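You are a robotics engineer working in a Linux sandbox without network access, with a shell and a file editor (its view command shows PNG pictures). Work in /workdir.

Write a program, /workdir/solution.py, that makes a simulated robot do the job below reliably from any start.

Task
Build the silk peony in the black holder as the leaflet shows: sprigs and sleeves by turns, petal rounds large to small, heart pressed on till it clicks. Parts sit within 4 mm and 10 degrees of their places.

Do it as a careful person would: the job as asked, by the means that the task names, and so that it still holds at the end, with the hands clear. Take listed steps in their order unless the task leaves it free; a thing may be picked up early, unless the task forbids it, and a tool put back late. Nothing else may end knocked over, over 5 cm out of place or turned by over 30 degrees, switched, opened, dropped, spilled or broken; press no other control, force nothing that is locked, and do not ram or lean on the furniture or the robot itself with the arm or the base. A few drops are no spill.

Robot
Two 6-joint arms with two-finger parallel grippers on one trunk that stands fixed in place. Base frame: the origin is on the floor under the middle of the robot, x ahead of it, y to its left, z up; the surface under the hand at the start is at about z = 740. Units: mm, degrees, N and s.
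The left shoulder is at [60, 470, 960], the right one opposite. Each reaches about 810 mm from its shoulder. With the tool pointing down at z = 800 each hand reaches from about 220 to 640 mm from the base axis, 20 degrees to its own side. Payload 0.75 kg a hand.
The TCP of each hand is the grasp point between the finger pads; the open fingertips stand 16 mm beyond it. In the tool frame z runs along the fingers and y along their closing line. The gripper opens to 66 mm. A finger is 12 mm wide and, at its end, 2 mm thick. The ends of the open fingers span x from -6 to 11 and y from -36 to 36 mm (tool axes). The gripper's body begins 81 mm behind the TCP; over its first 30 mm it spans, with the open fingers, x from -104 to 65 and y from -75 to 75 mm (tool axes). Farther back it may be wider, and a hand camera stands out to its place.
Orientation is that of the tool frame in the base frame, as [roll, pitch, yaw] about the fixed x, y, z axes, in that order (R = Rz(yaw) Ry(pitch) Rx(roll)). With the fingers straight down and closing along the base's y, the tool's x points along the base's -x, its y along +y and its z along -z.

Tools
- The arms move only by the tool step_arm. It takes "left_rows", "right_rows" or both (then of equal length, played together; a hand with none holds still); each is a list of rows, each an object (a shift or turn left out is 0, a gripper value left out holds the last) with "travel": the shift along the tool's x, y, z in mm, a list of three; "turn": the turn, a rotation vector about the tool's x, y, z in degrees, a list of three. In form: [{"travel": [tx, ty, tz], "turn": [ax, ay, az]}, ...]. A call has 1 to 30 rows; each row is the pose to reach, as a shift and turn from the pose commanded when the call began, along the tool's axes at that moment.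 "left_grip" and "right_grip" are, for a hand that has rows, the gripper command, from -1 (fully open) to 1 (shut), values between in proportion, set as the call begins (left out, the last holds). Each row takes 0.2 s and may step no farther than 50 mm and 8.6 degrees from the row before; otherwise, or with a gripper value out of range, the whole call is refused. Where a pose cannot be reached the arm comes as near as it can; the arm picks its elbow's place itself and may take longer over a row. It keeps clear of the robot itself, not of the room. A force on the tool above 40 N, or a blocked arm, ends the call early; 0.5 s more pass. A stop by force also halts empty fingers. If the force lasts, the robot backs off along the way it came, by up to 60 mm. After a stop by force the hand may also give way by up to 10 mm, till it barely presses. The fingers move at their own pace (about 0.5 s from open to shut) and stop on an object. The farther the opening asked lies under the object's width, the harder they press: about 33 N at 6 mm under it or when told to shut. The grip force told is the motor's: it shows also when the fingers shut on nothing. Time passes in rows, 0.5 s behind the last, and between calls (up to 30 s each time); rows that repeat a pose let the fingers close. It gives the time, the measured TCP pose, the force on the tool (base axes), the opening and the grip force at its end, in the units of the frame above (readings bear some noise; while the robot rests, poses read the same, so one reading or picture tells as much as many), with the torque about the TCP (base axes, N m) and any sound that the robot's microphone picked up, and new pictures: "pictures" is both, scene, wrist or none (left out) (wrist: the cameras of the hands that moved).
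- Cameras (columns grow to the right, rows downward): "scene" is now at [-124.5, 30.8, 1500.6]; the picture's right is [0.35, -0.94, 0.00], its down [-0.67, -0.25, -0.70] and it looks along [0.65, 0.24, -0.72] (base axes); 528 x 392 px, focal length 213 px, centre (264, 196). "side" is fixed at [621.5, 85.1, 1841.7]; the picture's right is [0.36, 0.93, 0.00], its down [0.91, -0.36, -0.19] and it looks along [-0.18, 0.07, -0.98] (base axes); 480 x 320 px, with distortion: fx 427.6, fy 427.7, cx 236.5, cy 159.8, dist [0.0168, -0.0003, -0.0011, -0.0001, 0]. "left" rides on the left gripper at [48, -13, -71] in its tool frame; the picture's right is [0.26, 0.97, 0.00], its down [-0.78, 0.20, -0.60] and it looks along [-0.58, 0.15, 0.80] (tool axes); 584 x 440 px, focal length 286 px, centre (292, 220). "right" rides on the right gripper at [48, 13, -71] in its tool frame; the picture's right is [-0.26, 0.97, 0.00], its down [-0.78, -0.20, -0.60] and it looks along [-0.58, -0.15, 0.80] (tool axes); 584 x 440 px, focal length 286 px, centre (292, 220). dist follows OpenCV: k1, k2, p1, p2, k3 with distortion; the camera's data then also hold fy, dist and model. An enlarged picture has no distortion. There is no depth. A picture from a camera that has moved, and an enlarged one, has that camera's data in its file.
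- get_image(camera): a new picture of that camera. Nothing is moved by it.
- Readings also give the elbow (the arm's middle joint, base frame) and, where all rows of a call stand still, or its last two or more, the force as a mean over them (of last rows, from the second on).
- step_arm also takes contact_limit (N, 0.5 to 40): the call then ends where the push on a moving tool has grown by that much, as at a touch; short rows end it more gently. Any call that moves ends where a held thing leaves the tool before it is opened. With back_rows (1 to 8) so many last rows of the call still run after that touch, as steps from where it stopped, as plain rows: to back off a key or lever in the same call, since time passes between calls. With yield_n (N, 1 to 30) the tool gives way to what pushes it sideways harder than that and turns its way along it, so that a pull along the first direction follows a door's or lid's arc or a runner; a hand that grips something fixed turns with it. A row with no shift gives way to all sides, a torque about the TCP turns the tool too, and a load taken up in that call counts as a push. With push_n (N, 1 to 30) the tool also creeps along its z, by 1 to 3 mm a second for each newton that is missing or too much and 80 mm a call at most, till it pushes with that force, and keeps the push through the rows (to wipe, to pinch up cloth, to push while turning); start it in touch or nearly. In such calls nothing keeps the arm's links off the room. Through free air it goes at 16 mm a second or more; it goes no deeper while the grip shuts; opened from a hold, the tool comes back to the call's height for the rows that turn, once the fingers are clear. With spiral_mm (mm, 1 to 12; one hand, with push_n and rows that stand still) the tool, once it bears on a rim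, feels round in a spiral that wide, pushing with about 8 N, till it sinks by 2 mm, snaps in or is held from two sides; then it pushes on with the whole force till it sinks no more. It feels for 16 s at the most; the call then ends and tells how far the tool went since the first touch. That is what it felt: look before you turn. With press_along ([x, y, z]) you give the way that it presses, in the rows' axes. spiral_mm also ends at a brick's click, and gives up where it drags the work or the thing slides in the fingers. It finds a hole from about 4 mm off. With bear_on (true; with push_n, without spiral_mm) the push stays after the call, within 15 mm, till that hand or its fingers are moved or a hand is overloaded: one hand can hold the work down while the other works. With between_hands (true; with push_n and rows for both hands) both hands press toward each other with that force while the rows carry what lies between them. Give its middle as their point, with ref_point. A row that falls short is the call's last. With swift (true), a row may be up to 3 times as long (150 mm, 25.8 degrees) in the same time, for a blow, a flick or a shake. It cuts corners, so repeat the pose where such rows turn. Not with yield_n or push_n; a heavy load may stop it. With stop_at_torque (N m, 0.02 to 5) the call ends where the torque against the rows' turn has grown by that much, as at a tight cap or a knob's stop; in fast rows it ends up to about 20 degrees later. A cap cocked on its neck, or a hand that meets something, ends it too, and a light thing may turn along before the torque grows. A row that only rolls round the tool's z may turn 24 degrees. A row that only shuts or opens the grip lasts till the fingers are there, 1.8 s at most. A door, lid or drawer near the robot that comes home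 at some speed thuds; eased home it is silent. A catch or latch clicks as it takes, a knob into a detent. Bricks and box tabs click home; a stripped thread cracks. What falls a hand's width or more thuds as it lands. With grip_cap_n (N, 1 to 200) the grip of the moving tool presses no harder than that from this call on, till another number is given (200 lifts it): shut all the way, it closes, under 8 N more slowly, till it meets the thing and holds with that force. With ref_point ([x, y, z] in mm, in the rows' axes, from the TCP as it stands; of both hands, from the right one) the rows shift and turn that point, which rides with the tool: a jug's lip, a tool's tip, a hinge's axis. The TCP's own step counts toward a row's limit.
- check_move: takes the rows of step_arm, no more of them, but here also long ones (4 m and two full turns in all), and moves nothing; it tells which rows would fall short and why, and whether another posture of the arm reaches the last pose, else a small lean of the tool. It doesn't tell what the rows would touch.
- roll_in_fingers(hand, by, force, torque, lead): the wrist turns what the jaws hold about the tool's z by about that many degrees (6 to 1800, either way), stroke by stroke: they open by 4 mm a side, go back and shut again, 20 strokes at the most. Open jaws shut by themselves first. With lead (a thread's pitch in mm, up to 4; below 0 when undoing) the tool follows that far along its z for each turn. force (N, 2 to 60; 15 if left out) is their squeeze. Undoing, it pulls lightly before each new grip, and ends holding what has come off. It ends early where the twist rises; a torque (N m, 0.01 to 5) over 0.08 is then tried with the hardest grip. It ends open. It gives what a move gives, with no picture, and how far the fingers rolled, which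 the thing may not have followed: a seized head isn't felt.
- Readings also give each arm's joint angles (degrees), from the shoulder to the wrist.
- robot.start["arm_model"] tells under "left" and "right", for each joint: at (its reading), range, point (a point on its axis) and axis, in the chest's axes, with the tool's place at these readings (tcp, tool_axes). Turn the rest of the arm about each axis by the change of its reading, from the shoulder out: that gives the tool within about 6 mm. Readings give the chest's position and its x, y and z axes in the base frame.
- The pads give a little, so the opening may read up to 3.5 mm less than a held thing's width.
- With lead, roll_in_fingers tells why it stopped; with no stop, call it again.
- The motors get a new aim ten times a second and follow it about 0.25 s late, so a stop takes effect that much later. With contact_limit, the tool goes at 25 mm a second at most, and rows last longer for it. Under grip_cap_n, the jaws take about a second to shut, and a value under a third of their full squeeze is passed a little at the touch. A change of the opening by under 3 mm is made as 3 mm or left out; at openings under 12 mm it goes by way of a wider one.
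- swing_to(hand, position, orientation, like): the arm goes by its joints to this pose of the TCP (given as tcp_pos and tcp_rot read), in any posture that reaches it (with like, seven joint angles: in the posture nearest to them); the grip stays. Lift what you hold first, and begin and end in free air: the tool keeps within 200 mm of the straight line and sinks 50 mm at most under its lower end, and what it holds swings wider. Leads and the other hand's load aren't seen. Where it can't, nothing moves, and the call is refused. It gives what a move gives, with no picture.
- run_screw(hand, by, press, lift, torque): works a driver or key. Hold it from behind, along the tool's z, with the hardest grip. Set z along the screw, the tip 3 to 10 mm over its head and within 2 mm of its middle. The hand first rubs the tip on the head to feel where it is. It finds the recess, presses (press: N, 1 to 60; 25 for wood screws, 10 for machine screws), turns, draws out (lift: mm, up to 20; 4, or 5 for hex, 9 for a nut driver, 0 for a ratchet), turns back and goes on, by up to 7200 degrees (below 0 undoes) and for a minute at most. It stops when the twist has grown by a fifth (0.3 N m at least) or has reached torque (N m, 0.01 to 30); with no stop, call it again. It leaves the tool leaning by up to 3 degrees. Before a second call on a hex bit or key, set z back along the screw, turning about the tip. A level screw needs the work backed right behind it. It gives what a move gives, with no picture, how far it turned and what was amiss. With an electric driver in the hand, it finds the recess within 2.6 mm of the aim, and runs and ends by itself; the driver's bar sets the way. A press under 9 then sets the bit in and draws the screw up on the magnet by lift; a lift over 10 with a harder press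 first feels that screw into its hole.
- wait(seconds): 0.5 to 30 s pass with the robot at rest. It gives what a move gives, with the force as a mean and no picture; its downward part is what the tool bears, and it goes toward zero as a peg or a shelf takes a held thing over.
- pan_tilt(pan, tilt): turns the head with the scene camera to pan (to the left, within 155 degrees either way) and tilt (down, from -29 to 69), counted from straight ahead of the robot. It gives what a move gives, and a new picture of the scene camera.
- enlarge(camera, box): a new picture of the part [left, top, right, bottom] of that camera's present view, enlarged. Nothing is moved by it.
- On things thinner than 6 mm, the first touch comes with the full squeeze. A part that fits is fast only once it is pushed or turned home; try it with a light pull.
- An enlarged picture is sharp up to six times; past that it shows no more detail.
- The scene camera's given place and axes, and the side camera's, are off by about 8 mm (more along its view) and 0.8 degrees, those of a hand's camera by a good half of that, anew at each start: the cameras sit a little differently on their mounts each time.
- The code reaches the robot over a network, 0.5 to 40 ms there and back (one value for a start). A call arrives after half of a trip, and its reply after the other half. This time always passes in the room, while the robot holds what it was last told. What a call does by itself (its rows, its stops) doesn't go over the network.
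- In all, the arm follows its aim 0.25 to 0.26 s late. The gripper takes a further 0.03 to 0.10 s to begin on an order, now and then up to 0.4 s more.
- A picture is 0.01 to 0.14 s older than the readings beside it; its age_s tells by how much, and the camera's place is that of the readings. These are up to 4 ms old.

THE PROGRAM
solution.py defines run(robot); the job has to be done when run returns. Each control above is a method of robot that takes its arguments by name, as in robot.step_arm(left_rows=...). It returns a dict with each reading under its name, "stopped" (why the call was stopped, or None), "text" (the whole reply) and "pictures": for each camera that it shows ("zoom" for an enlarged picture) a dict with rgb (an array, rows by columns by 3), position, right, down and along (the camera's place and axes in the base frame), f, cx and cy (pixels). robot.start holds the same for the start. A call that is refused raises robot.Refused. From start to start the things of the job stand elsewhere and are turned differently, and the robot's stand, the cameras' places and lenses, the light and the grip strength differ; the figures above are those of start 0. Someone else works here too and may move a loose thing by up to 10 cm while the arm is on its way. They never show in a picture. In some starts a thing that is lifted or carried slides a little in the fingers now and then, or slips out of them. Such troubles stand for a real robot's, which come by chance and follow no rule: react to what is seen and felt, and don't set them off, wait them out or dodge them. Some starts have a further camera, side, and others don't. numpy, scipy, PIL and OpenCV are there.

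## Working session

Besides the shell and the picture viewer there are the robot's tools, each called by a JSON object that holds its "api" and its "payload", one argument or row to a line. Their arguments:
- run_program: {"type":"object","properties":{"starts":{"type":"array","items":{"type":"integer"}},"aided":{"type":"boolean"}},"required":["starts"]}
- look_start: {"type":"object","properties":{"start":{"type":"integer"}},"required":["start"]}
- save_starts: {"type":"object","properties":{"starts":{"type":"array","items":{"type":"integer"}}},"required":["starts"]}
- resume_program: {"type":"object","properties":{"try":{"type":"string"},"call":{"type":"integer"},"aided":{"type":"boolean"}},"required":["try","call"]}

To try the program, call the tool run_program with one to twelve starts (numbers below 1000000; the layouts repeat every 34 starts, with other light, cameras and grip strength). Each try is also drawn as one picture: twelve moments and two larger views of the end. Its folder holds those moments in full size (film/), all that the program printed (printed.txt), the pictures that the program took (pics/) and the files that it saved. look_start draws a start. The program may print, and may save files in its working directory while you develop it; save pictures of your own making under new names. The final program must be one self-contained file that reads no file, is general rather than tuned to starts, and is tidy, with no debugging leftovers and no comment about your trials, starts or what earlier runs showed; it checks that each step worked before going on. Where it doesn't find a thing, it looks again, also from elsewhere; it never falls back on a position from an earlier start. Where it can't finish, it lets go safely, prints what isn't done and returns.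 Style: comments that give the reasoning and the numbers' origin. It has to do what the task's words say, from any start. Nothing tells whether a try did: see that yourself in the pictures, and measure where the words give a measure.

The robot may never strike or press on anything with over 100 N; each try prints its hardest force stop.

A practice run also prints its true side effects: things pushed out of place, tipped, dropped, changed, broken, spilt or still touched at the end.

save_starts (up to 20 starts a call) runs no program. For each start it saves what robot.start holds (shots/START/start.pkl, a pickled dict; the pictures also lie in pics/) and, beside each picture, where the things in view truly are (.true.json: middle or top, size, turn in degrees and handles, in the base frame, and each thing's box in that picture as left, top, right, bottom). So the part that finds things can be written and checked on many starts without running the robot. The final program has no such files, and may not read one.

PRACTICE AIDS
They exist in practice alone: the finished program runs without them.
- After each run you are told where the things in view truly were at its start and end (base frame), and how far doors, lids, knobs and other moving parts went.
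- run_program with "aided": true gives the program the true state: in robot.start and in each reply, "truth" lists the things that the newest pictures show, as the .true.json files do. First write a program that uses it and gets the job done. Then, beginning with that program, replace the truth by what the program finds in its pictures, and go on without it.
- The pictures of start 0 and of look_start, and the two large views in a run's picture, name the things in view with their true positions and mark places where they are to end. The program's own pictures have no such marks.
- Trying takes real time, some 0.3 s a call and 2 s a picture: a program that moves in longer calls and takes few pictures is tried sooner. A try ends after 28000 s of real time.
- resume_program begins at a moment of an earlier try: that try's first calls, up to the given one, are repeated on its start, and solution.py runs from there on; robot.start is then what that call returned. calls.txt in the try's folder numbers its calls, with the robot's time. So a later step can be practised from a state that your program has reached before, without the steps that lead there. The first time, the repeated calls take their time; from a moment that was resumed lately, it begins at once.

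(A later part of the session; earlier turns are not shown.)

```bash
cd /workdir && cat src/80_flower.py
```

```text
# ---------------------------------------------------------------- the flower

HOVER = 50      # this far above the tip, a camera level with the tip sees into a hub from 14 degrees below


class Florist(Bench):
    """The left hand threads, since the holder stands on its side; the right hand's camera guides it."""

    def __init__(self, robot):
        super().__init__(robot)
        self.ring = None                # top of the holder's bore
        self.leaves = None              # direction of the last sprig's leaves

    def mouth(self):
        """Where the next part has to go in."""
        return self.tip if self.done else self.ring

    def rims(self):
        """Height of the highest thing on the wire."""
        return max([top for _, _, top in self.flower()[1:]], default=SEATS[0])

    def depth(self, part, grasp):
        """How far the part is led in; it slides the rest."""
        if part.kind == "stem":         # the fingers stay 28 mm over the holder
            return 24
        if grasp.width > 15:            # fingers outside the part would wedge in the cup below as they open: 12 mm over its rim
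            return TIP - self.rims() + (PAD - grasp.foot) @ grasp.up - 12
        return min(TIP - SEATS[self.done - 1] - 4, 85)      # the wire stays 10 mm off the gripper's body

    def over(self, height):
        """From the mouth to the part, at this height of its way down. Over a far holder that way slants, to save reach."""
        slant = np.clip((reach("left", self.tip) - 625) / HOVER, 0, 0.33) if self.done else 0      # more would turn the elbow back
        return height * UP - slant * max(height - 10, 0) * self.left.outward(self.tip)

    def threading_pose(self, part, grasp, bend, staggered):
        """Yaw and axes with which the left hand can lead the part in, its elbow and wrist bent by that much at least."""
        out = azimuth_of(self.left.outward(self.tip))
        yaws = out + np.array(sorted(range(-180, 180, 15), key=abs))
        if part.kind == "sprig" and staggered and self.leaves is not None:      # the leaflet turns each sprig by 60 degrees
            yaws = grasp.yaw + self.leaves + 60 - part.yaw + np.array([0, 180])
        # A round's hub has 6 degrees of play on the wire. Some is spent on reach where the hand cannot lean more in the cup.
        cramped = bend < 35 and grasp.tilt == STEEPEST.get(part.width)
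        for askew, yaw in itertools.product((0, 4.5) if cramped else (0,), yaws):
            axes = grasp.upright(yaw, askew)
            ends = (self.left.solve(self.mouth() + self.over(height) - axes @ grasp.foot, axes) for height in (HOVER + 10, 10, -self.depth(part, grasp)))
            if all(joints is not None and min(joints[2] + 6, joints[4] + 10) > bend and abs(joints[[3, 5]]).max() < 190 - bend for joints in ends):
                return yaw, axes
        return None

    def threading_grasp(self, part, staggered=False):
        """The best way for the left hand to take the part where it stands and thread it; None if there is none."""
        if part.kind == "calyx" and part.lying():
            return None
        grasps = list(itertools.islice(self.grasps(self.left, part, self.heights(part)), 150))
        for bend, grasp in itertools.product((42, 31), grasps):
            if grasp.up[0] < 0.5 and self.threading_pose(part, grasp, bend, staggered):        # else the hand would be upside down
                return grasp
        return None

    def at_turn(self, part):
        """The scene as it will be when the last part of this kind is wanted."""
        turns, later = {step: done for done, step in enumerate(STEPS)}, copy.copy(self)
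        later.done, later.margin = turns[part.kind, part.width], 4      # parts are put down up to 4 mm off the aim
        later.parts = [other for other in self.parts if turns.get((other.kind, other.width), later.done) >= later.done]
        return later

    def set_aside(self, part, arms, apart=lambda moved: True):
        """Move a part out of the shared patch: to the right, or to where the left hand will get it at its turn."""
        later = self.at_turn(part)
        return self.relocate(part, lambda moved: apart(moved) and (reach("left", moved.top) > SPAN > reach("right", moved.top) + 100
                                                                   or later.threading_grasp(moved)), arms, False)

    def clear_round(self, part, within):
        """Set aside the nearest small part that is within so many mm of this one, if that can help to take this one."""
        near = sorted((other for other in self.parts if other is not part and part.distance(other) < within
                       and other.kind in ("sleeve", "calyx", "stamen", "heart")), key=part.distance)
        return (near and any(next(self.grasps(arm, part, self.heights(part, *near)), None) for arm in self.arms)
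                and any(self.set_aside(other, self.arms, lambda moved: part.distance(moved) > 70) for other in near))

    def unblock(self, part):
        """One move that helps a part which cannot be fetched at its turn. False if there is none.

        Parts only ever go from the right to the shared patch and on to the left, so this comes to an end."""
        if not any(next(self.grasps(arm, part, self.heights(part)), None) for arm in self.arms):
            return 0 < part.width < 122 and self.draw_near(part) or self.clear_round(part, 70)
        if self.set_aside(part, [self.left]):
            return True
        later = self.at_turn(part)
        crowd = sorted((other for other in later.parts if shared(other.top) and other.kind != "holder"), key=lambda other: other.top[0] + other.top[1] / 2)
        if next(later.grasps(self.right, part, later.heights(part)), None) and any(self.set_aside(other, [self.left]) for other in crowd):
            return True
        return not self.threading_grasp(part) and self.relocate(part, self.threading_grasp)

    def prepare(self):
        """Move what the growing flower would put out of reach, while the table's middle is still open."""
        def blocked(part):
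            later = self.at_turn(part)
            return not (later.threading_grasp(part) or later.relocation(part, later.threading_grasp))

        for _ in range(20):
            parts = sorted((part for part in self.parts if part.kind not in ("holder", "stem")), key=lambda part: reach("left", part.top))
            if not any(blocked(part) and not log("blocked", part) and self.unblock(part) for part in parts):
                break

    def lift_off(self, width):
        """Put such a round back on the table if it has slipped into the flower's cup. False if it cannot be had there."""
        if not width or width in OUTSIDE:
            return False
        part = Part("round", at_height(self.tip, self.rims()), width=width)
        view = self.scene_view(part.top, 180)
        if (pixel := match_hole(view, self.white, part, 55, part.top)) is None:
            return False
        part.top = view.on_level(pixel, part.top[2])
        log("fallen", part.top, part.top - self.tip)
        for arm in self.arms:           # the fingers go into the cup, so only the wire is in their way
            if grasp := next(self.grasps(arm, part, self.room.heights(self.flower()[:1])), None):
                self.parts.append(part)
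                self.take(arm, part, grasp)
                self.set_down()
                return True
        return False

    def fetch(self, kind, width):
        """Get such a part into the left hand, clearing it and bringing it within reach as needed."""
        if not self.find(kind, width) and not self.lift_off(width):
            self.search(kind, width)
        for _ in range(8):
            parts = sorted(self.find(kind, width), key=lambda part: reach("left", part.top))
            if not any(map(self.advance, parts)) and not any(map(self.unblock, parts)):
                break
            if self.held:
                return
        raise Trouble(f"the {Part(kind, UP, width=width)} " + ("cannot be reached" if parts else "is not in sight"))

    def advance(self, part):
        """One move toward having the part in the left hand. False if there is none."""
        if part.kind == "sprig" and self.clear_round(part, 9):
            return True                 # it may have stood on a leaf
        for staggered in (True, False) if part.kind == "sprig" else (False,):
            if grasp := self.threading_grasp(part, staggered):
                self.take(self.left, part, grasp)
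                return True
            if self.relocate(part, lambda moved: self.threading_grasp(moved, staggered)):
                return True
        return False

    def lane(self):
        """Points round the way from the waiting part to the mouth."""
        return np.concatenate([circle(self.mouth() + self.over(height), 14, 8) for height in np.linspace(-10, HOVER + 8, 7)])

    def watch_poses(self):
        """Two postures of the right arm, up to 80 degrees apart, whose camera has the mouth and the part in clear view."""
        arm, room_at, mouth, found = self.right, self.room_for(self.right), self.mouth(), {}
        # It looks down into the bore, and among the anthers; else up into the hub, as far as the rims leave the tip in sight.
        rise = {"stem": 180, "stamen": 100, "heart": 100}.get(self.held[1].kind, -20 if self.rims() < TIP - 20 else 0)
        for azimuth in range(10, 130, 5):
            for distance, tilt, swing in itertools.product((205, 230, 260, 300), (78, 66), (0, -12, 12, -22, 22)):
                axes = lean(azimuth + swing, tilt - np.degrees(np.arctan2(max(rise, 0), distance)))
                eye = mouth + rise * UP - distance * heading(azimuth)
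                joints = arm.solve(eye - axes @ arm.camera_on_hand(arm.errors)[0], axes)
                if (joints is not None and joints[1] < 62 and joints[2] > 32 and joints[4] > 20     # a stretched arm sticks
                        and arm.sees(joints, self.lane(), 8) and room_at(joints)[0] > 30):
                    found[azimuth] = joints, distance
                    break
        pairs = [(a, b) for a, b in itertools.combinations(found, 2) if b - a >= 35]
        if not pairs:
            raise Trouble("the right hand finds no place to watch from")
        random = np.random.default_rng(self.setbacks)
        pair = min(pairs, key=lambda pair: abs(pair[1] - pair[0] - 80) + sum(found[a][1] for a in pair) / 4 + 30 * self.setbacks * random.uniform())
        log("watch", [(a, found[a][1]) for a in pair])
        return sorted((found[a][0] for a in pair), key=lambda joints: norm(joints - arm.joints()))

    def sight(self):
        """Where the left hand has to bring its grasp's foot, for the part to meet the mouth.

        Both are in the same pictures, so the watching camera's own errors cancel."""
        _, part, grasp = self.held
        arm, mouth, views, feet, mouths, ends = self.right, self.mouth(), [], [], [], []
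        arm.set_opening(66)
        for joints in self.watch_poses():
            self.travel(arm, joints)
            for _ in range(4):          # a rising arm ends up to 35 mm low
                miss = arm.approach(np.zeros(3), *true_chain(arm.side, joints, arm.errors)[:2])
                log("watching", miss, arm.sees(arm.joints(), self.lane()))
                if norm(miss) < 12 and arm.sees(arm.joints(), self.lane()):
                    break
            feet.append(foot := self.left.point(grasp.foot))        # the waiting arm creeps by a millimetre or two
            views.append(view := arm.look((mouth + foot) / 2, 130 if self.setbacks else 110))
            mouths.append(find_end(view, arm.white, "wire", mouth, 12) if self.done else
                          match_hole(view, arm.white, Part("holder", mouth), 15, mouth))
            ends.append(find_end(view, arm.white, part.kind, foot, 15) if part.kind in ENDS else
                        match_hole(view, arm.white, part, 26, foot))
            dump("foot", foot, mouth, str(part))
        if any(pixel is None for pixel in mouths):
            raise Trouble(f"the place for the {part} is not in sight")
        if any(pixel is None for pixel in ends):
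            raise Trouble(f"the underside of the {part} is not in sight")
        seen, seen_miss = triangulate(views, mouths)
        for view, pixel, foot in zip(views, mouths, feet):
            view.place = seen - view.ray(pixel) * norm(seen - view.place) - foot
        offset, miss = triangulate(views, ends)
        log("sight", part, "mouth", seen - mouth, round(seen_miss, 2), "end", offset, round(miss, 2))
        if miss > 1 or seen_miss > 6:
            raise Trouble(f"the two views of the {part} disagree")
        self.tip = at_height(seen, TIP)
        if part.kind == "stem":
            self.ring = at_height(seen, mouth[2])
        return seen - offset

    def sink(self, offset, aim, by, axes=None):
        """Lower the left hand's command by so much and steer its point offset over aim. Gives what that then lacks to aim."""
        self.left.approach(offset, at_height(aim, self.left.point(offset)[2] - max(by, 0)), axes, pace=4)
        return aim - self.left.point(offset)

    def line_up(self, offset, aim, axes, tolerance):
        """Come down to just above aim, and straight over it."""
        for height in (34, 22, 14, 9, 6, 4):
            self.sink(offset, aim + self.over(height), self.left.point(offset)[2] - aim[2] - height, axes if height > 10 else None)
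        lack = aim - self.left.point(offset)
        for _ in range(14):
            if norm(lack[:2]) < tolerance and lack[2] > -3:
                break
            lack = self.sink(offset, aim, min(-lack[2] - 1.5, 0.8))
        log("above", _, lack)
        return lack

    def enter(self, foot, aim, axes):
        """Bring the foot 4 mm past aim. False if it came to rest there instead."""
        # The 2.2 mm tip finds the 5 mm hole from 1.4 mm off, as the stem finds the bore; most of that is kept for errors of sight.
        lack = self.line_up(foot, aim, axes, 0.45)
        for _ in range(int((12 - lack[2]) / 2.5) + 1):      # the joints' friction alone may hold the hand back by 7 mm
            lack = self.sink(foot, aim, 2.5)
            log("enter", lack, self.left.value("wrist_force"))
            if lack[2] > 4:
                return norm(lack[:2]) < 3       # else it has slid down beside the wire
        return False

    def thread(self):
        """Lead the held stem into the holder, or the held part onto the wire, and let go."""
        arm, part, grasp = self.held
        poses = (self.threading_pose(part, grasp, bend, staggered) for staggered in (True, False) for bend in (40, 29, 22))
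        yaw, axes = next(filter(None, poses), (None, None))
        if yaw is None:
            raise Trouble(f"the {part} cannot be held over its place")
        self.travel(arm, arm.solve(self.mouth() + self.over(HOVER + 10) - axes @ grasp.foot, axes))
        for height in (HOVER + 3, HOVER):
            arm.approach(grasp.foot, self.mouth() + self.over(height), axes)
        aim, self.link.clicked = self.sight(), False
        if part.kind != "heart":        # the left hand will come down to where the right one stands
            self.park(self.right)
        if not self.enter(grasp.foot, aim, axes) and not self.link.clicked:
            arm.leave(HOVER * UP)
            raise Trouble(f"the {part} did not go in")
        # The stem has play in the holder and stays as it is nudged; each part that is led down draws it upright again.
        aim, self.tip = aim + (self.ring - self.tip) * [1, 1, 0], at_height(self.ring, TIP)
        depth, lack = self.depth(part, grasp), aim - arm.point(grasp.foot)
        for _ in range(int(depth / 12) + 2):
            if lack[2] < depth - 3 or norm(lack[:2]) > 2:
                lack = self.sink(grasp.foot, aim, min(depth - lack[2] - 1, 12))
        log("led", depth, aim - arm.point(grasp.foot))
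        if part.kind == "sprig":
            self.leaves = part.yaw + yaw - grasp.yaw
        if part.kind == "heart":
            self.press(grasp, aim, axes)
        self.done += 1
        if part.kind == "stem":
            self.let_go(grasp.opening, 30 * UP - 70 * heading(yaw))
        else:
            self.let_go(grasp.width + (6 if grasp.width > 15 else 8), (TIP + 40 - arm.point(PAD)[2]) * UP)

    def seated(self, count):
        """Whether the scene camera shows a hub, not the bare wire, where the last of so many parts belongs."""
        top = self.ring + (self.tip - self.ring) * (SEATS[count - 1] - self.ring[2]) / (TIP - self.ring[2])
        view = self.scene_view(top, 140)
        line = top + np.arange(-12, 12, 0.5)[:, None] * unit(np.cross(top - view.place, UP))
        # Hubs are green or gold and 11 mm wide or more, the wire is 4; all round them has more blue.
        width = 0.5 * (ndimage.map_coordinates(Colours(view.rgb, self.white).blue, view.pixel(line).T[::-1], order=1) < -0.12).sum()
        log("confirm", STEPS[count - 1], width)
        return width > 8

    def confirm(self):
        """The last part must be seen in its place; else that step counts as undone."""
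        self.park_both()
        if not self.seated(self.done):
            self.done -= 1
            raise Trouble(f"the {STEPS[self.done][0]} is not in its place")

    def petals_shown(self):
        """The share of the watching camera's picture of the tip that the petals fill."""
        return Colours(self.right.look(self.tip, 105).rgb, self.right.white)["pink"].mean()

    def press(self, grasp, aim, axes):
        """Push the heart home, harder and harder, till it clicks.

        It catches only if it is straight, so the fingers keep hold, and the soft wrist is turned against the load."""
        arm, foot, (tcp, turned) = self.left, grasp.foot, self.left.command
        shove = self.setbacks % 2       # a stiff heart may creep through the fingers first; a quick shove is over before that
        for _ in range(36):             # a newton a step; push fits take up to 25 N, and the robot stops at 40
            if self.link.clicked or norm(arm.value("wrist_force")) > 37 or shove and arm.value("wrist_force")[2] > 19:
                break
            self.sink(foot, aim, 2.5, axes)
            log("press", aim - arm.point(foot), arm.value("wrist_force"), round(arm.command[0][2] - arm.read()[0][2]), turn_of(arm.pose()[1] @ axes.T))
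        if shove and not self.link.clicked:
            with contextlib.suppress(Trouble):      # from 19 N to about 35; a stop by force leaves the fingers holding
                arm.shift(0.8 * (arm.command[0] - tcp) - 3 * UP, 0.8 * turn_of(arm.command[1] @ turned.T), pace=50)
            log("shove", aim - arm.point(foot), arm.value("wrist_force"), round(arm.command[0][2] - arm.read()[0][2]), turn_of(arm.pose()[1] @ axes.T))
        grasp.foot = foot + grasp.up * max(aim[2] - arm.point(foot)[2] - 7.5, 0)        # it stands on the wire 7.5 mm down
        # Steering could now pry it off. On the straight way back to the unloaded command, friction keeps the hand still.
        arm.shift(tcp + 4 * UP - arm.command[0], turn_of(turned @ arm.command[1].T), pace=4)
        log("eased", aim - arm.point(foot), arm.value("wrist_force"), turn_of(arm.pose()[1] @ axes.T))
        if not self.link.clicked:       # a light pull tells: a heart that is fast lifts the flower
            before, height = self.petals_shown(), arm.point(foot)[2] + 7
            for _ in range(15):
                if arm.point(foot)[2] < height:
                    arm.approach(foot, at_height(aim, arm.point(foot)[2] + 3), axes)
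            log("pulled", at_height(aim, height) - arm.point(foot), self.petals_shown() - before)
            if self.petals_shown() < before + 0.03:         # 7 mm make about 0.06
                raise Trouble("the heart did not click")

    def set_down(self):
        """Put what a hand holds, if anything, on the nearest free place."""
        if self.held:
            place = self.free_place(*self.held, lambda moved: True, True)
            if place is None:
                raise Trouble(f"there is no place to put the {self.held[1]} down")
            self.put(*place)

    def recover(self):
        """Get the hands clear and see anew how things stand."""
        if not self.holds():
            self.held = None
        for arm in self.arms:
            if not (self.held and arm is self.held[0]):
                arm.load = arm.load[:0]
                arm.set_opening(np.clip(arm.opening() + 10, 22, 66))        # it may have shut on something
            if arm.point(PAD)[2] < TABLE + 60:
                arm.leave(75 * UP)
            elif self.done and norm((arm.point(PAD) - self.tip)[:2]) < 40 and arm.point(PAD)[2] < TIP + 40:
                arm.leave((TIP + 55 - arm.point(PAD)[2]) * UP)      # up along the wire
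        self.park_both()
        for arm in self.arms:
            arm.settle()
        if self.done == 1 or self.done and self.seated(self.done - 1):      # else a fallen part hides the hubs
            self.confirm()
        if self.room:
            self.survey(self.scene_views())
        if self.held:       # a new grip may do better, above all on the five-sided heart, which can sit askew in the fingers
            arm, part, _ = self.held
            if arm is self.right or (part.kind, part.width) != STEPS[self.done] or part.kind == "heart" or self.setbacks % 2 == 0:
                self.set_down()

    def step(self):
        if not self.done:
            if not self.find("holder"):
                raise Trouble("the holder is not in sight")
            self.ring = self.find("holder")[0].top
            self.tip = at_height(self.ring, TIP)
        if not self.held:
            if not self.done:
                self.prepare()
            self.fetch(*STEPS[self.done])
        self.thread()
        self.confirm()

    def attempt(self, action):
        """Up to twelve tries, each after a new look at things."""
        for self.setbacks in range(12):
            try:
                if self.setbacks:
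                    self.recover()
                return action()
            except (Trouble, self.robot.Refused) as trouble:
                log("TROUBLE", trouble)
                last = trouble
        raise Trouble(last)

    def give_up(self):
        """Put down what is held and take the hands away, as far as that still works."""
        for action in (self.recover, self.set_down, self.park_both):
            try:
                action()
            except (Trouble, self.robot.Refused) as trouble:
                print(f"While letting go: {trouble}.")


def run(robot):
    florist = Florist(robot)
    try:
        florist.attempt(florist.calibrate)
        for _ in range(2 * len(STEPS)):     # a step that is found undone is done again, but not for ever
            florist.attempt(florist.step)
            if florist.done == len(STEPS):
                print("The peony is built, and its heart has clicked home.")
                return
        raise Trouble("parts keep coming off")
    except Trouble as trouble:
        florist.give_up()
        print(f"Not finished: {trouble}. Still to go on:", ", ".join(str(Part(kind, UP, width=width)) for kind, width in STEPS[florist.done:]))
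```

```bash
cd /workdir && cat src/50_room.py src/10_base.py
```

```text
# ---------------------------------------------------------- keeping the hands clear

PAD = np.array([3.7, 0.0, 15.3])        # middle of the fingertips' 10 mm wide end, as the hand cameras show it
FLOWER_RADIUS = 72                      # half a sprig
SPAN = 720                              # how far from its shoulder a leaning hand still takes things off the table


def reach(side, points):
    return norm((points - SHOULDER[side])[..., :2])


def shared(points):
    """Whether both hands get there. That patch is small, and all parts from the right have to pass through it."""
    return np.maximum(reach("left", points), reach("right", points)) < SPAN


def finger_points(opening):
    """Points on the fingers, which widen by 16 and 12 degrees and thicken from 10 mm behind their ends on."""
    return np.array([[x, way * (opening / 2 + thick), PAD[2] - back] for back in (0, 3, 6, 10, 15, 20, 27, 35, 45, 55)
                     for x in np.linspace(-1.4 - 0.29 * back, 8.9 + 0.22 * back, 4)
                     for thick in (0, 2.5 + 0.35 * max(0, back - 10)) for way in (-1, 1)])


# The gripper's body is a cross: the fingers' rail along y, and a narrower part along x.
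BODY = np.array([[x, y, z] for x in np.linspace(-104, 65, 8) for y in np.linspace(-75, 75, 7) for z in (-81, -112, -145)
                 if abs(y) < 30 or abs(x) < 35] + [[48, -13, -62], [48, 13, -62]])


def arm_points(arm, joints, hand):
    """The hand's points (tool axes) and points round the forearm in the base frame, for each set of joint angles."""
    tcp, axes, wrist, elbow = true_chain(arm.side, np.atleast_2d(joints), arm.errors)
    spine = wrist[:, None] + (elbow - wrist)[:, None] * np.linspace(0, 0.8, 9)[:, None]
    forearm = (spine[:, :, None] + 40 * np.r_[np.eye(3), -np.eye(3)]).reshape(len(tcp), -1, 3)
    return np.concatenate([tcp[:, None] + hand @ axes.transpose(0, 2, 1), forearm], 1)


class Room:
    """How high things stand on the table, cell by cell of the survey's chart."""

    def __init__(self, survey):
        self.chart = chart = survey.chart
        colours = survey.colours
        bare = survey.open & (colours.strength < 0.14) & (colours.light > -0.7)
        even = (abs(colours.blue - colours.red) < 0.08) & (ndimage.gaussian_gradient_magnitude(colours.light, 1.5) < 0.02)
        self.table = chart.outline(chart.points[tuple(blobs(~grown(~(bare & even), 6), 1)[0].T)])
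        # Things may be put where there is no wood, even under a part. The table's edge shows up to 25 mm too near.
        wood = ~grown(~grown(~grown(~(colours["wood"] & survey.open), 1), 13), 12)
        self.spare = ~grown(~self.table, 25) & ~wood
        other = self.table & survey.open & ~bare
        for part in survey.parts:
            for middle, radius, top in part.discs():
                other &= ~chart.outline(cylinder(middle, radius + 5, TABLE, top + 4), survey.eye)
        # Bare wood is the flat pin board or the stem's rest; what else is there is taken to be 40 mm high.
        self.fixed = np.where(grown(~grown(~other, 2), 3), TABLE + 9, TABLE)
        self.fixed[other & grown(~grown(~(other & ~colours["wood"]), 5), 20)] = TABLE + 40
        for cells in blobs(survey.paper, 3000):
            sheet = np.zeros(chart.shape, bool)
            sheet[tuple(cells.T)] = True
            sheet &= self.table[np.maximum(sheet.argmax(0) - 15, 0), np.arange(chart.shape[1])]      # it stands on the table
            if (colours.strength[sheet] > 0.3).sum() > 0.004 * sheet.sum():   # printed, so no wall: 235 mm high, leaning back a little
                self.fixed = np.maximum(self.fixed, TABLE + np.minimum(5 * np.cumsum(sheet, 0) * sheet, 235))
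        self.fixed[[0, -1]] = self.fixed[:, [0, -1]] = TABLE

    def heights(self, discs):
        heights = self.fixed.astype(np.float32)
        for middle, radius, top in discs:
            mask = self.chart.outline(circle(middle, radius))
            heights[mask] = np.maximum(heights[mask], top)
        return Heights(self.chart, heights)


class Heights:
    def __init__(self, chart, heights):
        self.chart, self.exact = chart, heights
        self.wide = cv2.dilate(heights, (disc(16) > 0.5).astype(np.uint8))     # nothing slips between points 25 mm apart

    def gap(self, points, exact=False):
        """Least height of the points over what stands below them, or distance from the robot's trunk."""
        gaps = points[..., 2] - (self.exact if exact else self.wide)[self.chart.index(points)]
        trunk = np.maximum(points[..., 0] - 80, abs(points[..., 1]) - 300)
        beam = np.maximum(points[..., 0] - 140, points[..., 2] - 990)       # it carries the shoulders
        return np.min([gaps, trunk, beam], 0).min(-1)


def clearance(arm, other, heights):
    """A function that gives, for sets of joint angles, the arm's room to the things and to the other arm."""
    hand = np.r_[BODY, finger_points(arm.opening())[::5], arm.load]
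    obstacle = cKDTree(arm_points(other, other.joints(), np.r_[BODY, finger_points(other.opening()), other.load])[0])

    def room_at(joints):
        points = arm_points(arm, joints, hand)
        return np.minimum(heights.gap(points), obstacle.query(points, distance_upper_bound=80)[0].min(-1) - 15)

    return room_at


def plan_path(start, goal, room_at):
    """Corners in joint space of a free way from start to goal, by random trees from both ends; None if none is found."""

    def advance(a, b):
        # A rising arm sags up to 20 mm under its command, so 35 mm are kept; near an end, where it is slow, less.
        joints = np.linspace(a, b, int(abs(b - a).max() / 2) + 2)
        gone, left = norm(joints[:, :3] - start[:3]), norm(joints[:, :3] - goal[:3])
        free = (room_at(joints) > np.minimum(np.minimum(first + 2 * gone, 5 + 2 * left), 35)) | (np.minimum(gone, left) < 2.5)
        return b if free.all() else joints[max(0, free.argmin() - 2)]

    def grow(tree, target):
        way = min(tree, key=lambda way: norm((way[-1] - target) * weights))
        tree.append(way + [advance(way[-1], target)])
        return tree[-1]

    def shorten(way):
        corners = [way[0]]
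        while len(way) > 1:
            way = way[next((k for k in range(len(way) - 1, 1, -1) if advance(way[0], way[k]) is way[k]), 1):]
            corners.append(way[0])
        return corners

    random, weights = np.random.default_rng(0), np.array([1, 1, 1, 0.3, 0.5, 0.2])
    first = np.clip(room_at(start)[0], -30, 5)      # an arm that starts within the margins only has to draw away
    if advance(start, goal) is goal:
        return [goal]
    trees, ways = ([[start]], [[goal]]), []
    for count in range(600):
        target = start + (goal - start) * random.uniform() + random.normal(size=6) * [15, 20, 20, 5, 10, 5]
        one = grow(trees[count % 2], np.clip(target, np.r_[JOINT_LOW[:4], 15, JOINT_LOW[5]], JOINT_HIGH))
        other = grow(trees[1 - count % 2], one[-1])
        if other[-1] is one[-1]:
            ways.append(shorten(other + one[-2::-1] if count % 2 else one + other[-2::-1]))
            if len(ways) == 8:
                break
    return min(ways, key=lambda way: norm(np.diff(way, axis=0) * weights).sum())[1:] if ways else None


# -------------------------------------------------------------------- grasps

# Height of the fingertips over the part's underside, its width there, the opening to come down with, and the squeeze.
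# The calyx's sepals leave only the top of its hub free, and a hard squeeze wedges the fingers on them.
# The stamen ring is held by its filaments.
GRIP = {"round": (3.8, 13, 21, 200), "sprig": (3.5, 13, 22, 200), "sleeve": (11, 11, 24, 200), "calyx": (8.5, 13, 18, 12),
        "stamen": (10, 21, 30, 10), "heart": (11, 16, 27, 200), "stem": (52, 11, 36, 200)}
STEEPEST = {70: 30, 84: 34, 98: 40, 122: 55}        # the most that fingers in a cup can lean without touching its rim; else 43
# The two smallest cups leave no room for fingers round their hubs. They are held by the rim, 9 mm up the fingers.
OUTSIDE = {42: (18, 40, 54, 10), 56: (22, 54, 66, 10)}
# A tipped calyx is pinched by its sepals, only to set it up again. Fingers across a lying stamen ring must leave its hub in sight.
TOPPLED = {"calyx": (3, 30, 50, 10), "stamen": (13, 21, 30, 10)}


class Grasp:
    """The fingers close level, leaning by tilt toward yaw; their point offset (tool axes) comes to point."""

    def __init__(self, part, yaw, tilt):
        self.yaw, self.tilt, self.axes = yaw, tilt, lean(yaw, tilt)
        grip = TOPPLED[part.kind] if part.kind in TOPPLED and part.lying() else OUTSIDE.get(part.width, GRIP[part.kind])
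        self.height, self.width, self.opening, self.force = grip
        axis, self.point = part.axis, part.top - part.axis * (HUB_HEIGHT[part.kind] - self.height)
        if part.lying():                # the fingertips reach past its axis, as far as the table lets them
            self.offset = PAD - [0, 0, 5 if part.kind == "stem" and self.point[2] > STEM_REST - 4 else 2]
            if part.kind == "sleeve" and axis @ self.axes[:, 2] > 0:
                axis = -axis
        elif part.width in OUTSIDE:
            self.offset = PAD - [0, 0, 9]
        else:                           # the lower corner of a leaning fingertip stays close to that height
            drop = 0.7 if part.kind == "calyx" else 1.8
            self.offset = PAD + [np.sign(tilt) * np.clip(5.2 - drop / max(abs(np.sin(np.radians(tilt))), 0.1), 0, 3), 0, 0]
            if part.kind in ("round", "sprig"):     # a steep fingertip rises past a low hub within 3 mm, and would squeeze it out
                self.offset -= self.axes.T @ heading(yaw) * max(tilt - 28, 0) / 6
        self.tcp = self.point - self.axes @ self.offset
        # A toppled part can be taken in one way only, so the fingers may then brush a leaf, which is charted 3 mm too high.
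        self.room = -5 if part.lying() and part.kind != "stem" else 0.5
        self.up = unit(self.axes.T @ axis * [1, 0, 1])      # the part's axis and the middle of its underside, in tool axes
        self.foot = self.offset - self.up * self.height

    def upright(self, yaw, askew=0):
        """Tool axes that hold the part upright, or leaning by askew with the hand."""
        return lean(yaw, np.degrees(np.arctan2(-self.up[0], -self.up[2])) + askew)


import contextlib
import copy
import itertools
import re

import cv2
import numpy as np
from scipy import ndimage
from scipy.optimize import least_squares
from scipy.spatial import cKDTree
from scipy.spatial.transform import Rotation

TABLE = 740.0
UP = np.array([0.0, 0.0, 1.0])


class Trouble(Exception):
    """A step that could not be done; the text says which and why."""


# ------------------------------------------------------------------ geometry

def turn(vector):
    """Rotation matrix (or matrices) of a rotation vector in degrees."""
    return Rotation.from_rotvec(np.array(vector, float), degrees=True).as_matrix()


def turn_of(matrix):
    return Rotation.from_matrix(matrix).as_rotvec(degrees=True)


def norm(vector):
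    return np.linalg.norm(vector, axis=-1)


def unit(vector):
    return np.asarray(vector, float) / norm(vector)[..., None]


def heading(azimuth):
    return np.array([np.cos(np.radians(azimuth)), np.sin(np.radians(azimuth)), 0.0])


def azimuth_of(vector):
    return np.degrees(np.arctan2(vector[1], vector[0]))


def wrap(angle, period=360.0):
    return (angle + period / 2) % period - period / 2


def at_height(point, z):
    return np.array([point[0], point[1], z], float)


def lean(yaw, tilt):
    """Tool axes with the fingers down and leaning toward the azimuth yaw, the hand camera behind them."""
    return turn([0, 0, yaw]) @ turn([0, -tilt, 0]) @ np.diag([-1.0, 1.0, -1.0])


# ---------------------------------------------------------------- kinematics
# Link lengths and joint ranges are those of robot.start["arm_model"]; the third of its seven joints is locked.

SHOULDER = {"left": np.array([60.0, 470.0, 960.0]), "right": np.array([60.0, -470.0, 960.0])}
MIRROR = {"left": -1.0, "right": 1.0}
UPPER_ARM = np.array([60.0, 0.0, 300.0])
FOREARM, HAND = 300.0, 200.0
FLANGE = np.array([[0, 0, 1.0], [0, 1, 0], [-1, 0, 0]])
# The elbow is straight at 11 degrees; 22 costs only 3 mm of reach and leaves room to correct.
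JOINT_LOW = np.array([-165.0, -95.0, 22.0, -160.0, -100.0, -160.0])
JOINT_HIGH = np.array([165.0, 68.5, 160.0, 160.0, 120.0, 160.0])


def about(axis, angle):
    """Rotation matrices about a coordinate axis, for an array of angles."""
    cos, sin = np.cos(np.radians(angle)), np.sin(np.radians(angle))
    i, j = (axis + 1) % 3, (axis + 2) % 3
    matrix = np.zeros(np.shape(angle) + (3, 3))
    matrix[..., axis, axis] = 1
    matrix[..., i, i] = matrix[..., j, j] = cos
    matrix[..., i, j], matrix[..., j, i] = -sin, sin
    return matrix


def forward(side, joints):
    """TCP, tool axes, wrist and elbow for one set of joint angles or for an array of them."""
    q, mirror = np.moveaxis(np.asarray(joints, float), -1, 0), MIRROR[side]
    axes = about(2, mirror * q[0]) @ about(1, q[1])
    elbow = SHOULDER[side] + axes @ UPPER_ARM
    axes = axes @ about(1, q[2] - 90)
    wrist = elbow + FOREARM * axes[..., 0]
    axes = axes @ about(0, mirror * q[3]) @ about(1, q[4]) @ about(0, mirror * q[5])
    return wrist + HAND * axes[..., 0], axes @ FLANGE, wrist, elbow


def inverse(side, tcp, axes, near=None):
    """Joint angles, elbow up; the wrist is bent down unless near asks otherwise. Too far gives a straight elbow."""
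    mirror, upper = MIRROR[side], norm(UPPER_ARM)
    wrist = tcp - HAND * axes[:, 2] - SHOULDER[side]
    waist = azimuth_of(wrist)
    bend = np.arccos(np.clip((wrist @ wrist - upper ** 2 - FOREARM ** 2) / (2 * upper * FOREARM), -1, 1))
    kink = np.arctan2(UPPER_ARM[0], UPPER_ARM[2])
    inner = np.arctan2(FOREARM * np.sin(bend), upper + FOREARM * np.cos(bend))
    shoulder = np.degrees(np.arctan2(norm(wrist[:2]), wrist[2]) - inner - kink)
    elbow = np.degrees(bend + kink)
    rest = (about(2, waist) @ about(1, shoulder + elbow - 90)).T @ axes @ FLANGE.T
    roll, pitch, spin = np.degrees([np.arctan2(rest[1, 0], -rest[2, 0]), np.arccos(np.clip(rest[0, 0], -1, 1)),
                                    np.arctan2(rest[0, 1], rest[0, 2])])
    plain = np.array([mirror * waist, shoulder, elbow, mirror * roll, pitch, mirror * spin])
    flipped = np.r_[plain[:3], wrap(plain[3] + 180), -pitch, wrap(plain[5] + 180)]
    if near is not None and norm(flipped - near) < norm(plain - near):
        return flipped
    return plain
```

```bash
cd /workdir && cat src/20_arm.py; sed -n 1,110p src/30_survey.py
```

```text
# ------------------------------------------------------------------ pictures

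class View:
    """A picture with the best known place of its camera."""

    def __init__(self, picture, place, axes):
        self.covered, self.joints = None, 0     # of a hand's camera: mask of the fingers, and the arm's joint angles
        self.rgb, self.focal = picture["rgb"], picture["f"]
        self.centre = np.array([picture["cx"], picture["cy"]]) - 0.5     # pixel middles count from 0
        self.place, self.axes = place, axes
        self.size = np.array(self.rgb.shape[1::-1])

    def depth(self, points):
        return (points - self.place) @ self.axes[:, 2]

    def pixel(self, points):
        local = (np.asarray(points, float) - self.place) @ self.axes
        return self.centre + self.focal * local[..., :2] / np.maximum(local[..., 2:], 1.0)

    def ray(self, pixel):
        flat = (np.asarray(pixel, float) - self.centre) / self.focal
        return unit(np.concatenate([flat, np.ones_like(flat[..., :1])], -1) @ self.axes.T)

    def on_level(self, pixel, z):
        ray = self.ray(pixel)
        return self.place + ray * ((z - self.place[2]) / ray[..., 2:])

    def clear(self, pixel):
        return 1 if self.covered is None else 1 - cv2.remap(self.covered.astype(np.uint8), pixel, None, cv2.INTER_NEAREST)

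    def shows(self, points, margin=0):
        pixel = self.pixel(points)
        return ((pixel >= margin) & (pixel <= self.size - 1 - margin)).all(-1)


def told_pose(picture):
    axes = np.array([picture["right"], picture["down"], picture["along"]], float).T
    return np.array(picture["position"], float), Rotation.from_matrix(axes).as_matrix()


def enlarge_box(view, point, width):
    """A box of the picture's own shape round point, about width mm wide there; six times is the sharp limit."""
    half = view.size / 2 * np.clip(width * view.focal / view.depth(point) / view.size[0], 1 / 6, 1)
    middle = np.clip(view.pixel(point), half, view.size - half)
    return [int(round(v)) for v in np.r_[middle - half, middle + half]]


# ---------------------------------------------------------------------- arms

def true_chain(side, joints, errors):
    """forward() with the arm's errors: six joint offsets, then the shift and the turn of its foot."""
    tcp, axes, wrist, elbow = forward(side, joints + errors[:6])
    foot, shoulder = turn(errors[9:12]), SHOULDER[side]
    tcp, wrist, elbow = ((point - shoulder) @ foot.T + shoulder + errors[6:9] for point in (tcp, wrist, elbow))
    return tcp, foot @ axes, wrist, elbow


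class Link:
    """The robot, its last reply that had readings, and whether a click has been heard with no pop after it."""

    def __init__(self, robot):
        self.robot, self.reply, self.clicked = robot, robot.start, False

    def move(self, control, **arguments):
        self.reply = getattr(self.robot, control)(**arguments)
        if sound := re.search("heard:.*(snap|click|pop)", self.reply["text"]):
            self.clicked = sound[1] != "pop"
        return self.reply


class Arm:
    """One arm. Poses in and out are true ones; errors (see calibrate) leads from the readings to them."""

    def __init__(self, link, side):
        self.link, self.robot, self.side = link, link.robot, side
        self.errors = np.zeros(18)          # 12 for true_chain, then the shift and turn of the camera on the hand
        self.command = self.read()          # rows count from the commanded pose, so it is followed here
        self.load = np.zeros((0, 3))        # points on what the hand holds, in tool axes
        self.white = self.covered = self.corners = None     # see calibrate
        tcp, axes = self.command
        place, camera = told_pose(self.robot.start["pictures"][side])
        self.mount = axes.T @ (place - tcp), axes.T @ camera

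    def value(self, name):
        return self.link.reply[f"{self.side}_{name}"]

    def read(self):
        angles = Rotation.from_euler("xyz", self.value("tcp_rot"), degrees=True)
        return np.array(self.value("tcp_pos"), float), angles.as_matrix()

    def joints(self, pose=None):
        """Joint angles of a read pose, which is told more finely than the angles are."""
        return inverse(self.side, *(pose or self.read()), np.delete(self.value("joint angles"), 2))

    def pose(self):
        return true_chain(self.side, self.joints(), self.errors)[:2]

    def point(self, offset):
        tcp, axes = self.pose()
        return tcp + axes @ offset

    def outward(self, point):
        return heading(azimuth_of(point - SHOULDER[self.side]))

    def opening(self):
        return self.value("gripper_width")

    def solve(self, tcp, axes):
        """The joint readings for a true pose; None if it is out of reach or the wrist would be nearly straight."""
        foot, shoulder = turn(self.errors[9:12]), SHOULDER[self.side]
        tcp = foot.T @ (tcp - self.errors[6:9] - shoulder) + shoulder
        joints = inverse(self.side, tcp, foot.T @ axes) - self.errors[:6]
        return joints if (joints > JOINT_LOW).all() and (joints < JOINT_HIGH).all() and joints[4] > 12 else None

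    def camera_on_hand(self, errors):
        return self.mount[0] + errors[12:15], turn(errors[15:18]) @ self.mount[1]

    def camera(self, joints, errors=None):
        errors = self.errors if errors is None else errors
        (tcp, axes), (place, turned) = true_chain(self.side, joints, errors)[:2], self.camera_on_hand(errors)
        return tcp + axes @ place, axes @ turned

    def sees(self, joints, points, margin=2):
        """Whether the camera would show all the points in that posture, so many pixels off its fingers and its edge."""
        picture, fingers = self.robot.start["pictures"][self.side], finger_points(self.opening())
        view, hand = View(picture, *self.camera(joints)), View(picture, *self.camera_on_hand(self.errors))
        outlines = [cv2.convexHull(hand.pixel(fingers[way * fingers[:, 1] > 0]).astype(np.float32)) for way in (-1, 1)]
        return view.shows(points, margin).all() and all(cv2.pointPolygonTest(outline, pixel.tolist(), True) < -margin
                                                        for outline in outlines for pixel in view.pixel(points))

    def view(self, picture):
        place, camera = told_pose(picture)
        axes = camera @ self.mount[1].T
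        joints = self.joints((place - axes @ self.mount[0], axes))
        view = View(picture, *self.camera(joints))
        view.joints = joints
        return view

    def look(self, point=None, width=None):
        """A new picture of the hand's camera; with point and width, enlarged to that many mm round the point."""
        if point is None:
            return self.view(self.robot.get_image(camera=self.side)["pictures"][self.side])
        whole = View(self.robot.start["pictures"][self.side], *self.camera(self.joints()))
        return self.view(self.robot.enlarge(camera=self.side, box=enlarge_box(whole, point, width))["pictures"]["zoom"])

    def play(self, poses, grip=None, **options):
        """Command these read poses, one a row."""
        for first in range(0, len(poses), 30):
            (tcp, axes), rows = self.command, poses[first:first + 30]
            options[f"{self.side}_rows"] = [{"travel": (axes.T @ (p - tcp)).tolist(), "turn": turn_of(axes.T @ a).tolist()} for p, a in rows]
            if grip is not None:
                options[f"{self.side}_grip"] = grip
            reply = self.link.move("step_arm", **options)
            if reply["stopped"] or "out of reach" in reply["text"]:     # a row that falls short is the call's last
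                log("SHORT", len(rows), re.findall(r"out of reach.*", reply["text"]))
                self.command = self.read()
                raise Trouble(f"the {self.side} arm stopped short: {reply['stopped'] or 'out of reach'}")
            self.command = rows[-1]

    def settle(self):
        """After a stop the commanded pose is known only roughly; a move to an absolute pose makes it exact again."""
        tcp, axes = self.command
        angles = Rotation.from_matrix(axes).as_euler("xyz", degrees=True)
        self.link.move("swing_to", hand=self.side, position=tcp.tolist(), orientation=angles.tolist(), like=self.value("joint angles"))

    def follow(self, corners, pace=40):
        """Go straight in joint space through the corners, at most pace mm and 7 degrees a row, easing in and out."""
        corners = np.array([self.joints(self.command), *corners])
        fine = np.concatenate([np.linspace(a, b, 40) for a, b in zip(corners, corners[1:])])
        tcp, axes = forward(self.side, fine)[:2]
        steps = np.maximum(norm(np.diff(tcp, axis=0)) / pace, norm(turn_of(axes[:-1].transpose(0, 2, 1) @ axes[1:])) / 7)
        along = np.r_[0, np.cumsum(steps)]
        speeds = np.r_[0.3, 0.6, np.ones(int(max(0, np.ceil(along[-1] - 1.9)))), 0.6, 0.3, 0.1]
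        marks = np.cumsum(speeds) / speeds.sum() * along[-1]
        rows = np.stack([np.interp(marks, along, column) for column in fine.T], -1)
        self.play(list(zip(*forward(self.side, rows)[:2])))

    def shift(self, travel, rotation=(0, 0, 0), pace=10, **options):
        """Move the command by a shift and a turn (base axes), short of a straight elbow and of the shoulder's stop at 70 degrees."""
        tcp, axes = self.command
        travel, rotation = np.asarray(travel, float), np.asarray(rotation, float)
        count = int(max(1, np.ceil(norm(travel) / pace), np.ceil(norm(rotation) / 5)))
        poses = []
        for part in np.arange(1, count + 1) / count:
            place, turned = tcp + travel * part, turn(rotation * part) @ axes
            wrist = place - HAND * turned[:, 2] - SHOULDER[self.side]
            place = place - unit(wrist) * max(0, norm(wrist) - 605)
            joints = self.joints((place, turned))
            forearm = place - HAND * turned[:, 2] - forward(self.side, np.r_[joints[0], min(joints[1], 69.8), joints[2:]])[3]
            poses.append((place - forearm + FOREARM * unit(forearm), turned))
        self.play(poses, **options)

    def leave(self, travel):
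        """Move by travel from where the tool is, whatever lead the command has built up."""
        self.shift(travel + (self.read()[0] - self.command[0]) * UP, pace=14)

    def set_opening(self, width, **options):
        self.play([self.command], grip=1 - width / 33, **options)

    def approach(self, offset, point, axes=None, **options):
        """Shift the command by what the tool point offset still lacks to point; the joints' lag carries over."""
        tcp, now = self.pose()
        axes = now if axes is None else axes
        self.shift(point - tcp - axes @ offset, turn_of(axes @ now.T), **options)
        return point - self.point(offset)


# ------------------------------------------------------------------ the kit
# Sizes in mm, measured on the parts. Every part but the heart has a 5 mm hole through its hub.

CUP_HEIGHT = {122: 13, 112: 23, 98: 28, 84: 29, 70: 27, 56: 23, 42: 19}                 # by the round's width
CUP_RED = {122: 0.06, 112: 0.21, 98: 0.41, 84: 0.67, 70: 1.1, 56: 1.44, 42: 1.2}        # Colours.red near its hub
HUB_HEIGHT = {"round": 7.5, "sprig": 8.5, "sleeve": 22, "calyx": 12, "stamen": 7, "heart": 16, "holder": 40, "stem": 62}
HUB_RADIUS = {"round": 6.5, "sprig": 6.5, "sleeve": 5.5, "calyx": 6.5, "stamen": 6.5, "heart": 6, "stem": 5.5}
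TIPPED = 49                                     # degrees by which the calyx leans when it rests on two of its sepals
STEM_REST, TIP = TABLE + 17, TABLE + 246        # heights of the stem on its rest, and of its tip once it stands

# The leaflet's steps, as kind and width, and the height of the topmost hub after each. The stem's thick foot ends at 72 mm.
STEPS = ([("stem", 0)] + [("sprig", 0), ("sleeve", 0)] * 3 + [("calyx", 0)] + [("round", width) for width in CUP_HEIGHT]
         + [("stamen", 0), ("heart", 0)])
SEATS = TABLE + 72 + np.cumsum([0] + [HUB_HEIGHT[kind] for kind, _ in STEPS[1:]])


class Part:
    """A thing on the table. top is the upper middle of its hub, yaw the direction of its length."""

    def __init__(self, kind, top, yaw=0.0, width=0):
        self.kind, self.top, self.yaw, self.width = kind, np.array(top, float), yaw, width
        self.axis = UP

    def __str__(self):
        return f"{self.width} mm petal round" if self.width else self.kind

    def lying(self):
        return self.axis[2] < 0.7

    def moved(self, spot, swing):
        """The same part on a spot of the table, turned by swing. What lay stays lying, but for the calyx."""
        part = Part(self.kind, spot + UP * HUB_HEIGHT[self.kind], self.yaw + swing, self.width)
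        if self.lying() and self.kind != "calyx":
            part.axis = turn([0, 0, swing]) @ self.axis
            part.top = spot + UP * HUB_RADIUS[self.kind] + part.axis * HUB_HEIGHT[self.kind]
        return part

    def distance(self, other):
        """From this part's edge to the other's hub."""
        return min(norm((other.top - middle)[:2]) - radius for middle, radius, _ in self.discs())

    def discs(self):
        """What it takes up, as upright cylinders: middle, radius and height of the top."""
        top = self.top
        if self.kind == "round":
            return [(top, self.width / 2, top[2] - HUB_HEIGHT["round"] + CUP_HEIGHT[self.width])]
        if self.kind == "sprig":
            return [(top, 6.5, top[2])] + [(top + way * along * heading(self.yaw), radius, top[2] + 3) for way in (-1, 1)
                                          for along, radius in ((11, 3), (17, 6), (26, 12), (38, 16), (50, 13), (62, 7))]
        if self.kind == "holder":
            return [(top, 30, top[2]), (top, 50, TABLE + 14)]
        radius, height = {"sleeve": (5.5, 0), "calyx": (16, 0), "stamen": (11, 9), "heart": (8, 0), "stem": (6, 174)}[self.kind]
        if self.lying():
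            return [(top - self.axis * along, radius, top[2] + radius) for along in range(-height, HUB_HEIGHT[self.kind], 4)]
        return [(top, radius, top[2] + height)]


# ------------------------------------------------------------------- colours

class Colours:
    """Logarithmic brightness and colour ratios against the table's own colour, which takes out the light's cast."""

    # Hue (the angle of blue/green over red/green) from, to, and least strength of each material.
    KINDS = {"green": (-155, -116, 0.25), "lime": (-116, -92, 0.17), "gold": (-92, -65, 0.42),
             "wood": (-65, -35, 0.2), "pink": (-5, 72, 0.045)}

    def __init__(self, rgb, white, blur=1.0):
        level = np.log((cv2.GaussianBlur(rgb.astype(np.float32), (0, 0), blur) + 6) / (white + 6)).astype(np.float32)
        self.light = level[..., 1]
        self.red, self.blue = level[..., 0] - level[..., 1], level[..., 2] - level[..., 1]
        self.hue, self.strength = np.degrees(np.arctan2(self.blue, self.red)), np.hypot(self.red, self.blue)

    def __getitem__(self, kind):
        low, high, strength = self.KINDS[kind]
        return (self.hue > low) & (self.hue < high) & (self.strength > strength)


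def disc(radius, inner=-1.0):
    """A disc or ring with soft edges; radii in pixels."""
    span = np.arange(-np.ceil(radius), np.ceil(radius) + 1)
    distance = np.hypot(span[:, None], span)
    return (np.clip(radius + 0.5 - distance, 0, 1) * np.clip(distance + 0.5 - inner, 0, 1)).astype(np.float32)


def mean_over(image, kernel):
    return cv2.filter2D(image.astype(np.float32), -1, kernel / kernel.sum(), borderType=cv2.BORDER_REPLICATE)


def grown(mask, radius):
    return cv2.distanceTransform((~mask).astype(np.uint8), cv2.DIST_L2, 5) <= radius


def peaks(score, least, apart):
    """Row and column of the local maxima above least, best first."""
    found = []
    cells = np.argwhere((score > least) & (score == ndimage.maximum_filter(score, 3)))
    for cell in sorted(cells, key=lambda c: -score[tuple(c)]):
        if all(norm(cell - other) > apart for other in found):
            found.append(cell)
    return found


def blobs(mask, least):
    """The cells of each connected patch of at least so many, largest first."""
    labels = ndimage.label(mask, np.ones((3, 3)))[0]
    found = [np.column_stack(cells) for cells in ndimage.value_indices(labels, ignore_value=0).values()]
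    return sorted((cells for cells in found if len(cells) >= least), key=len, reverse=True)


class Chart:
```

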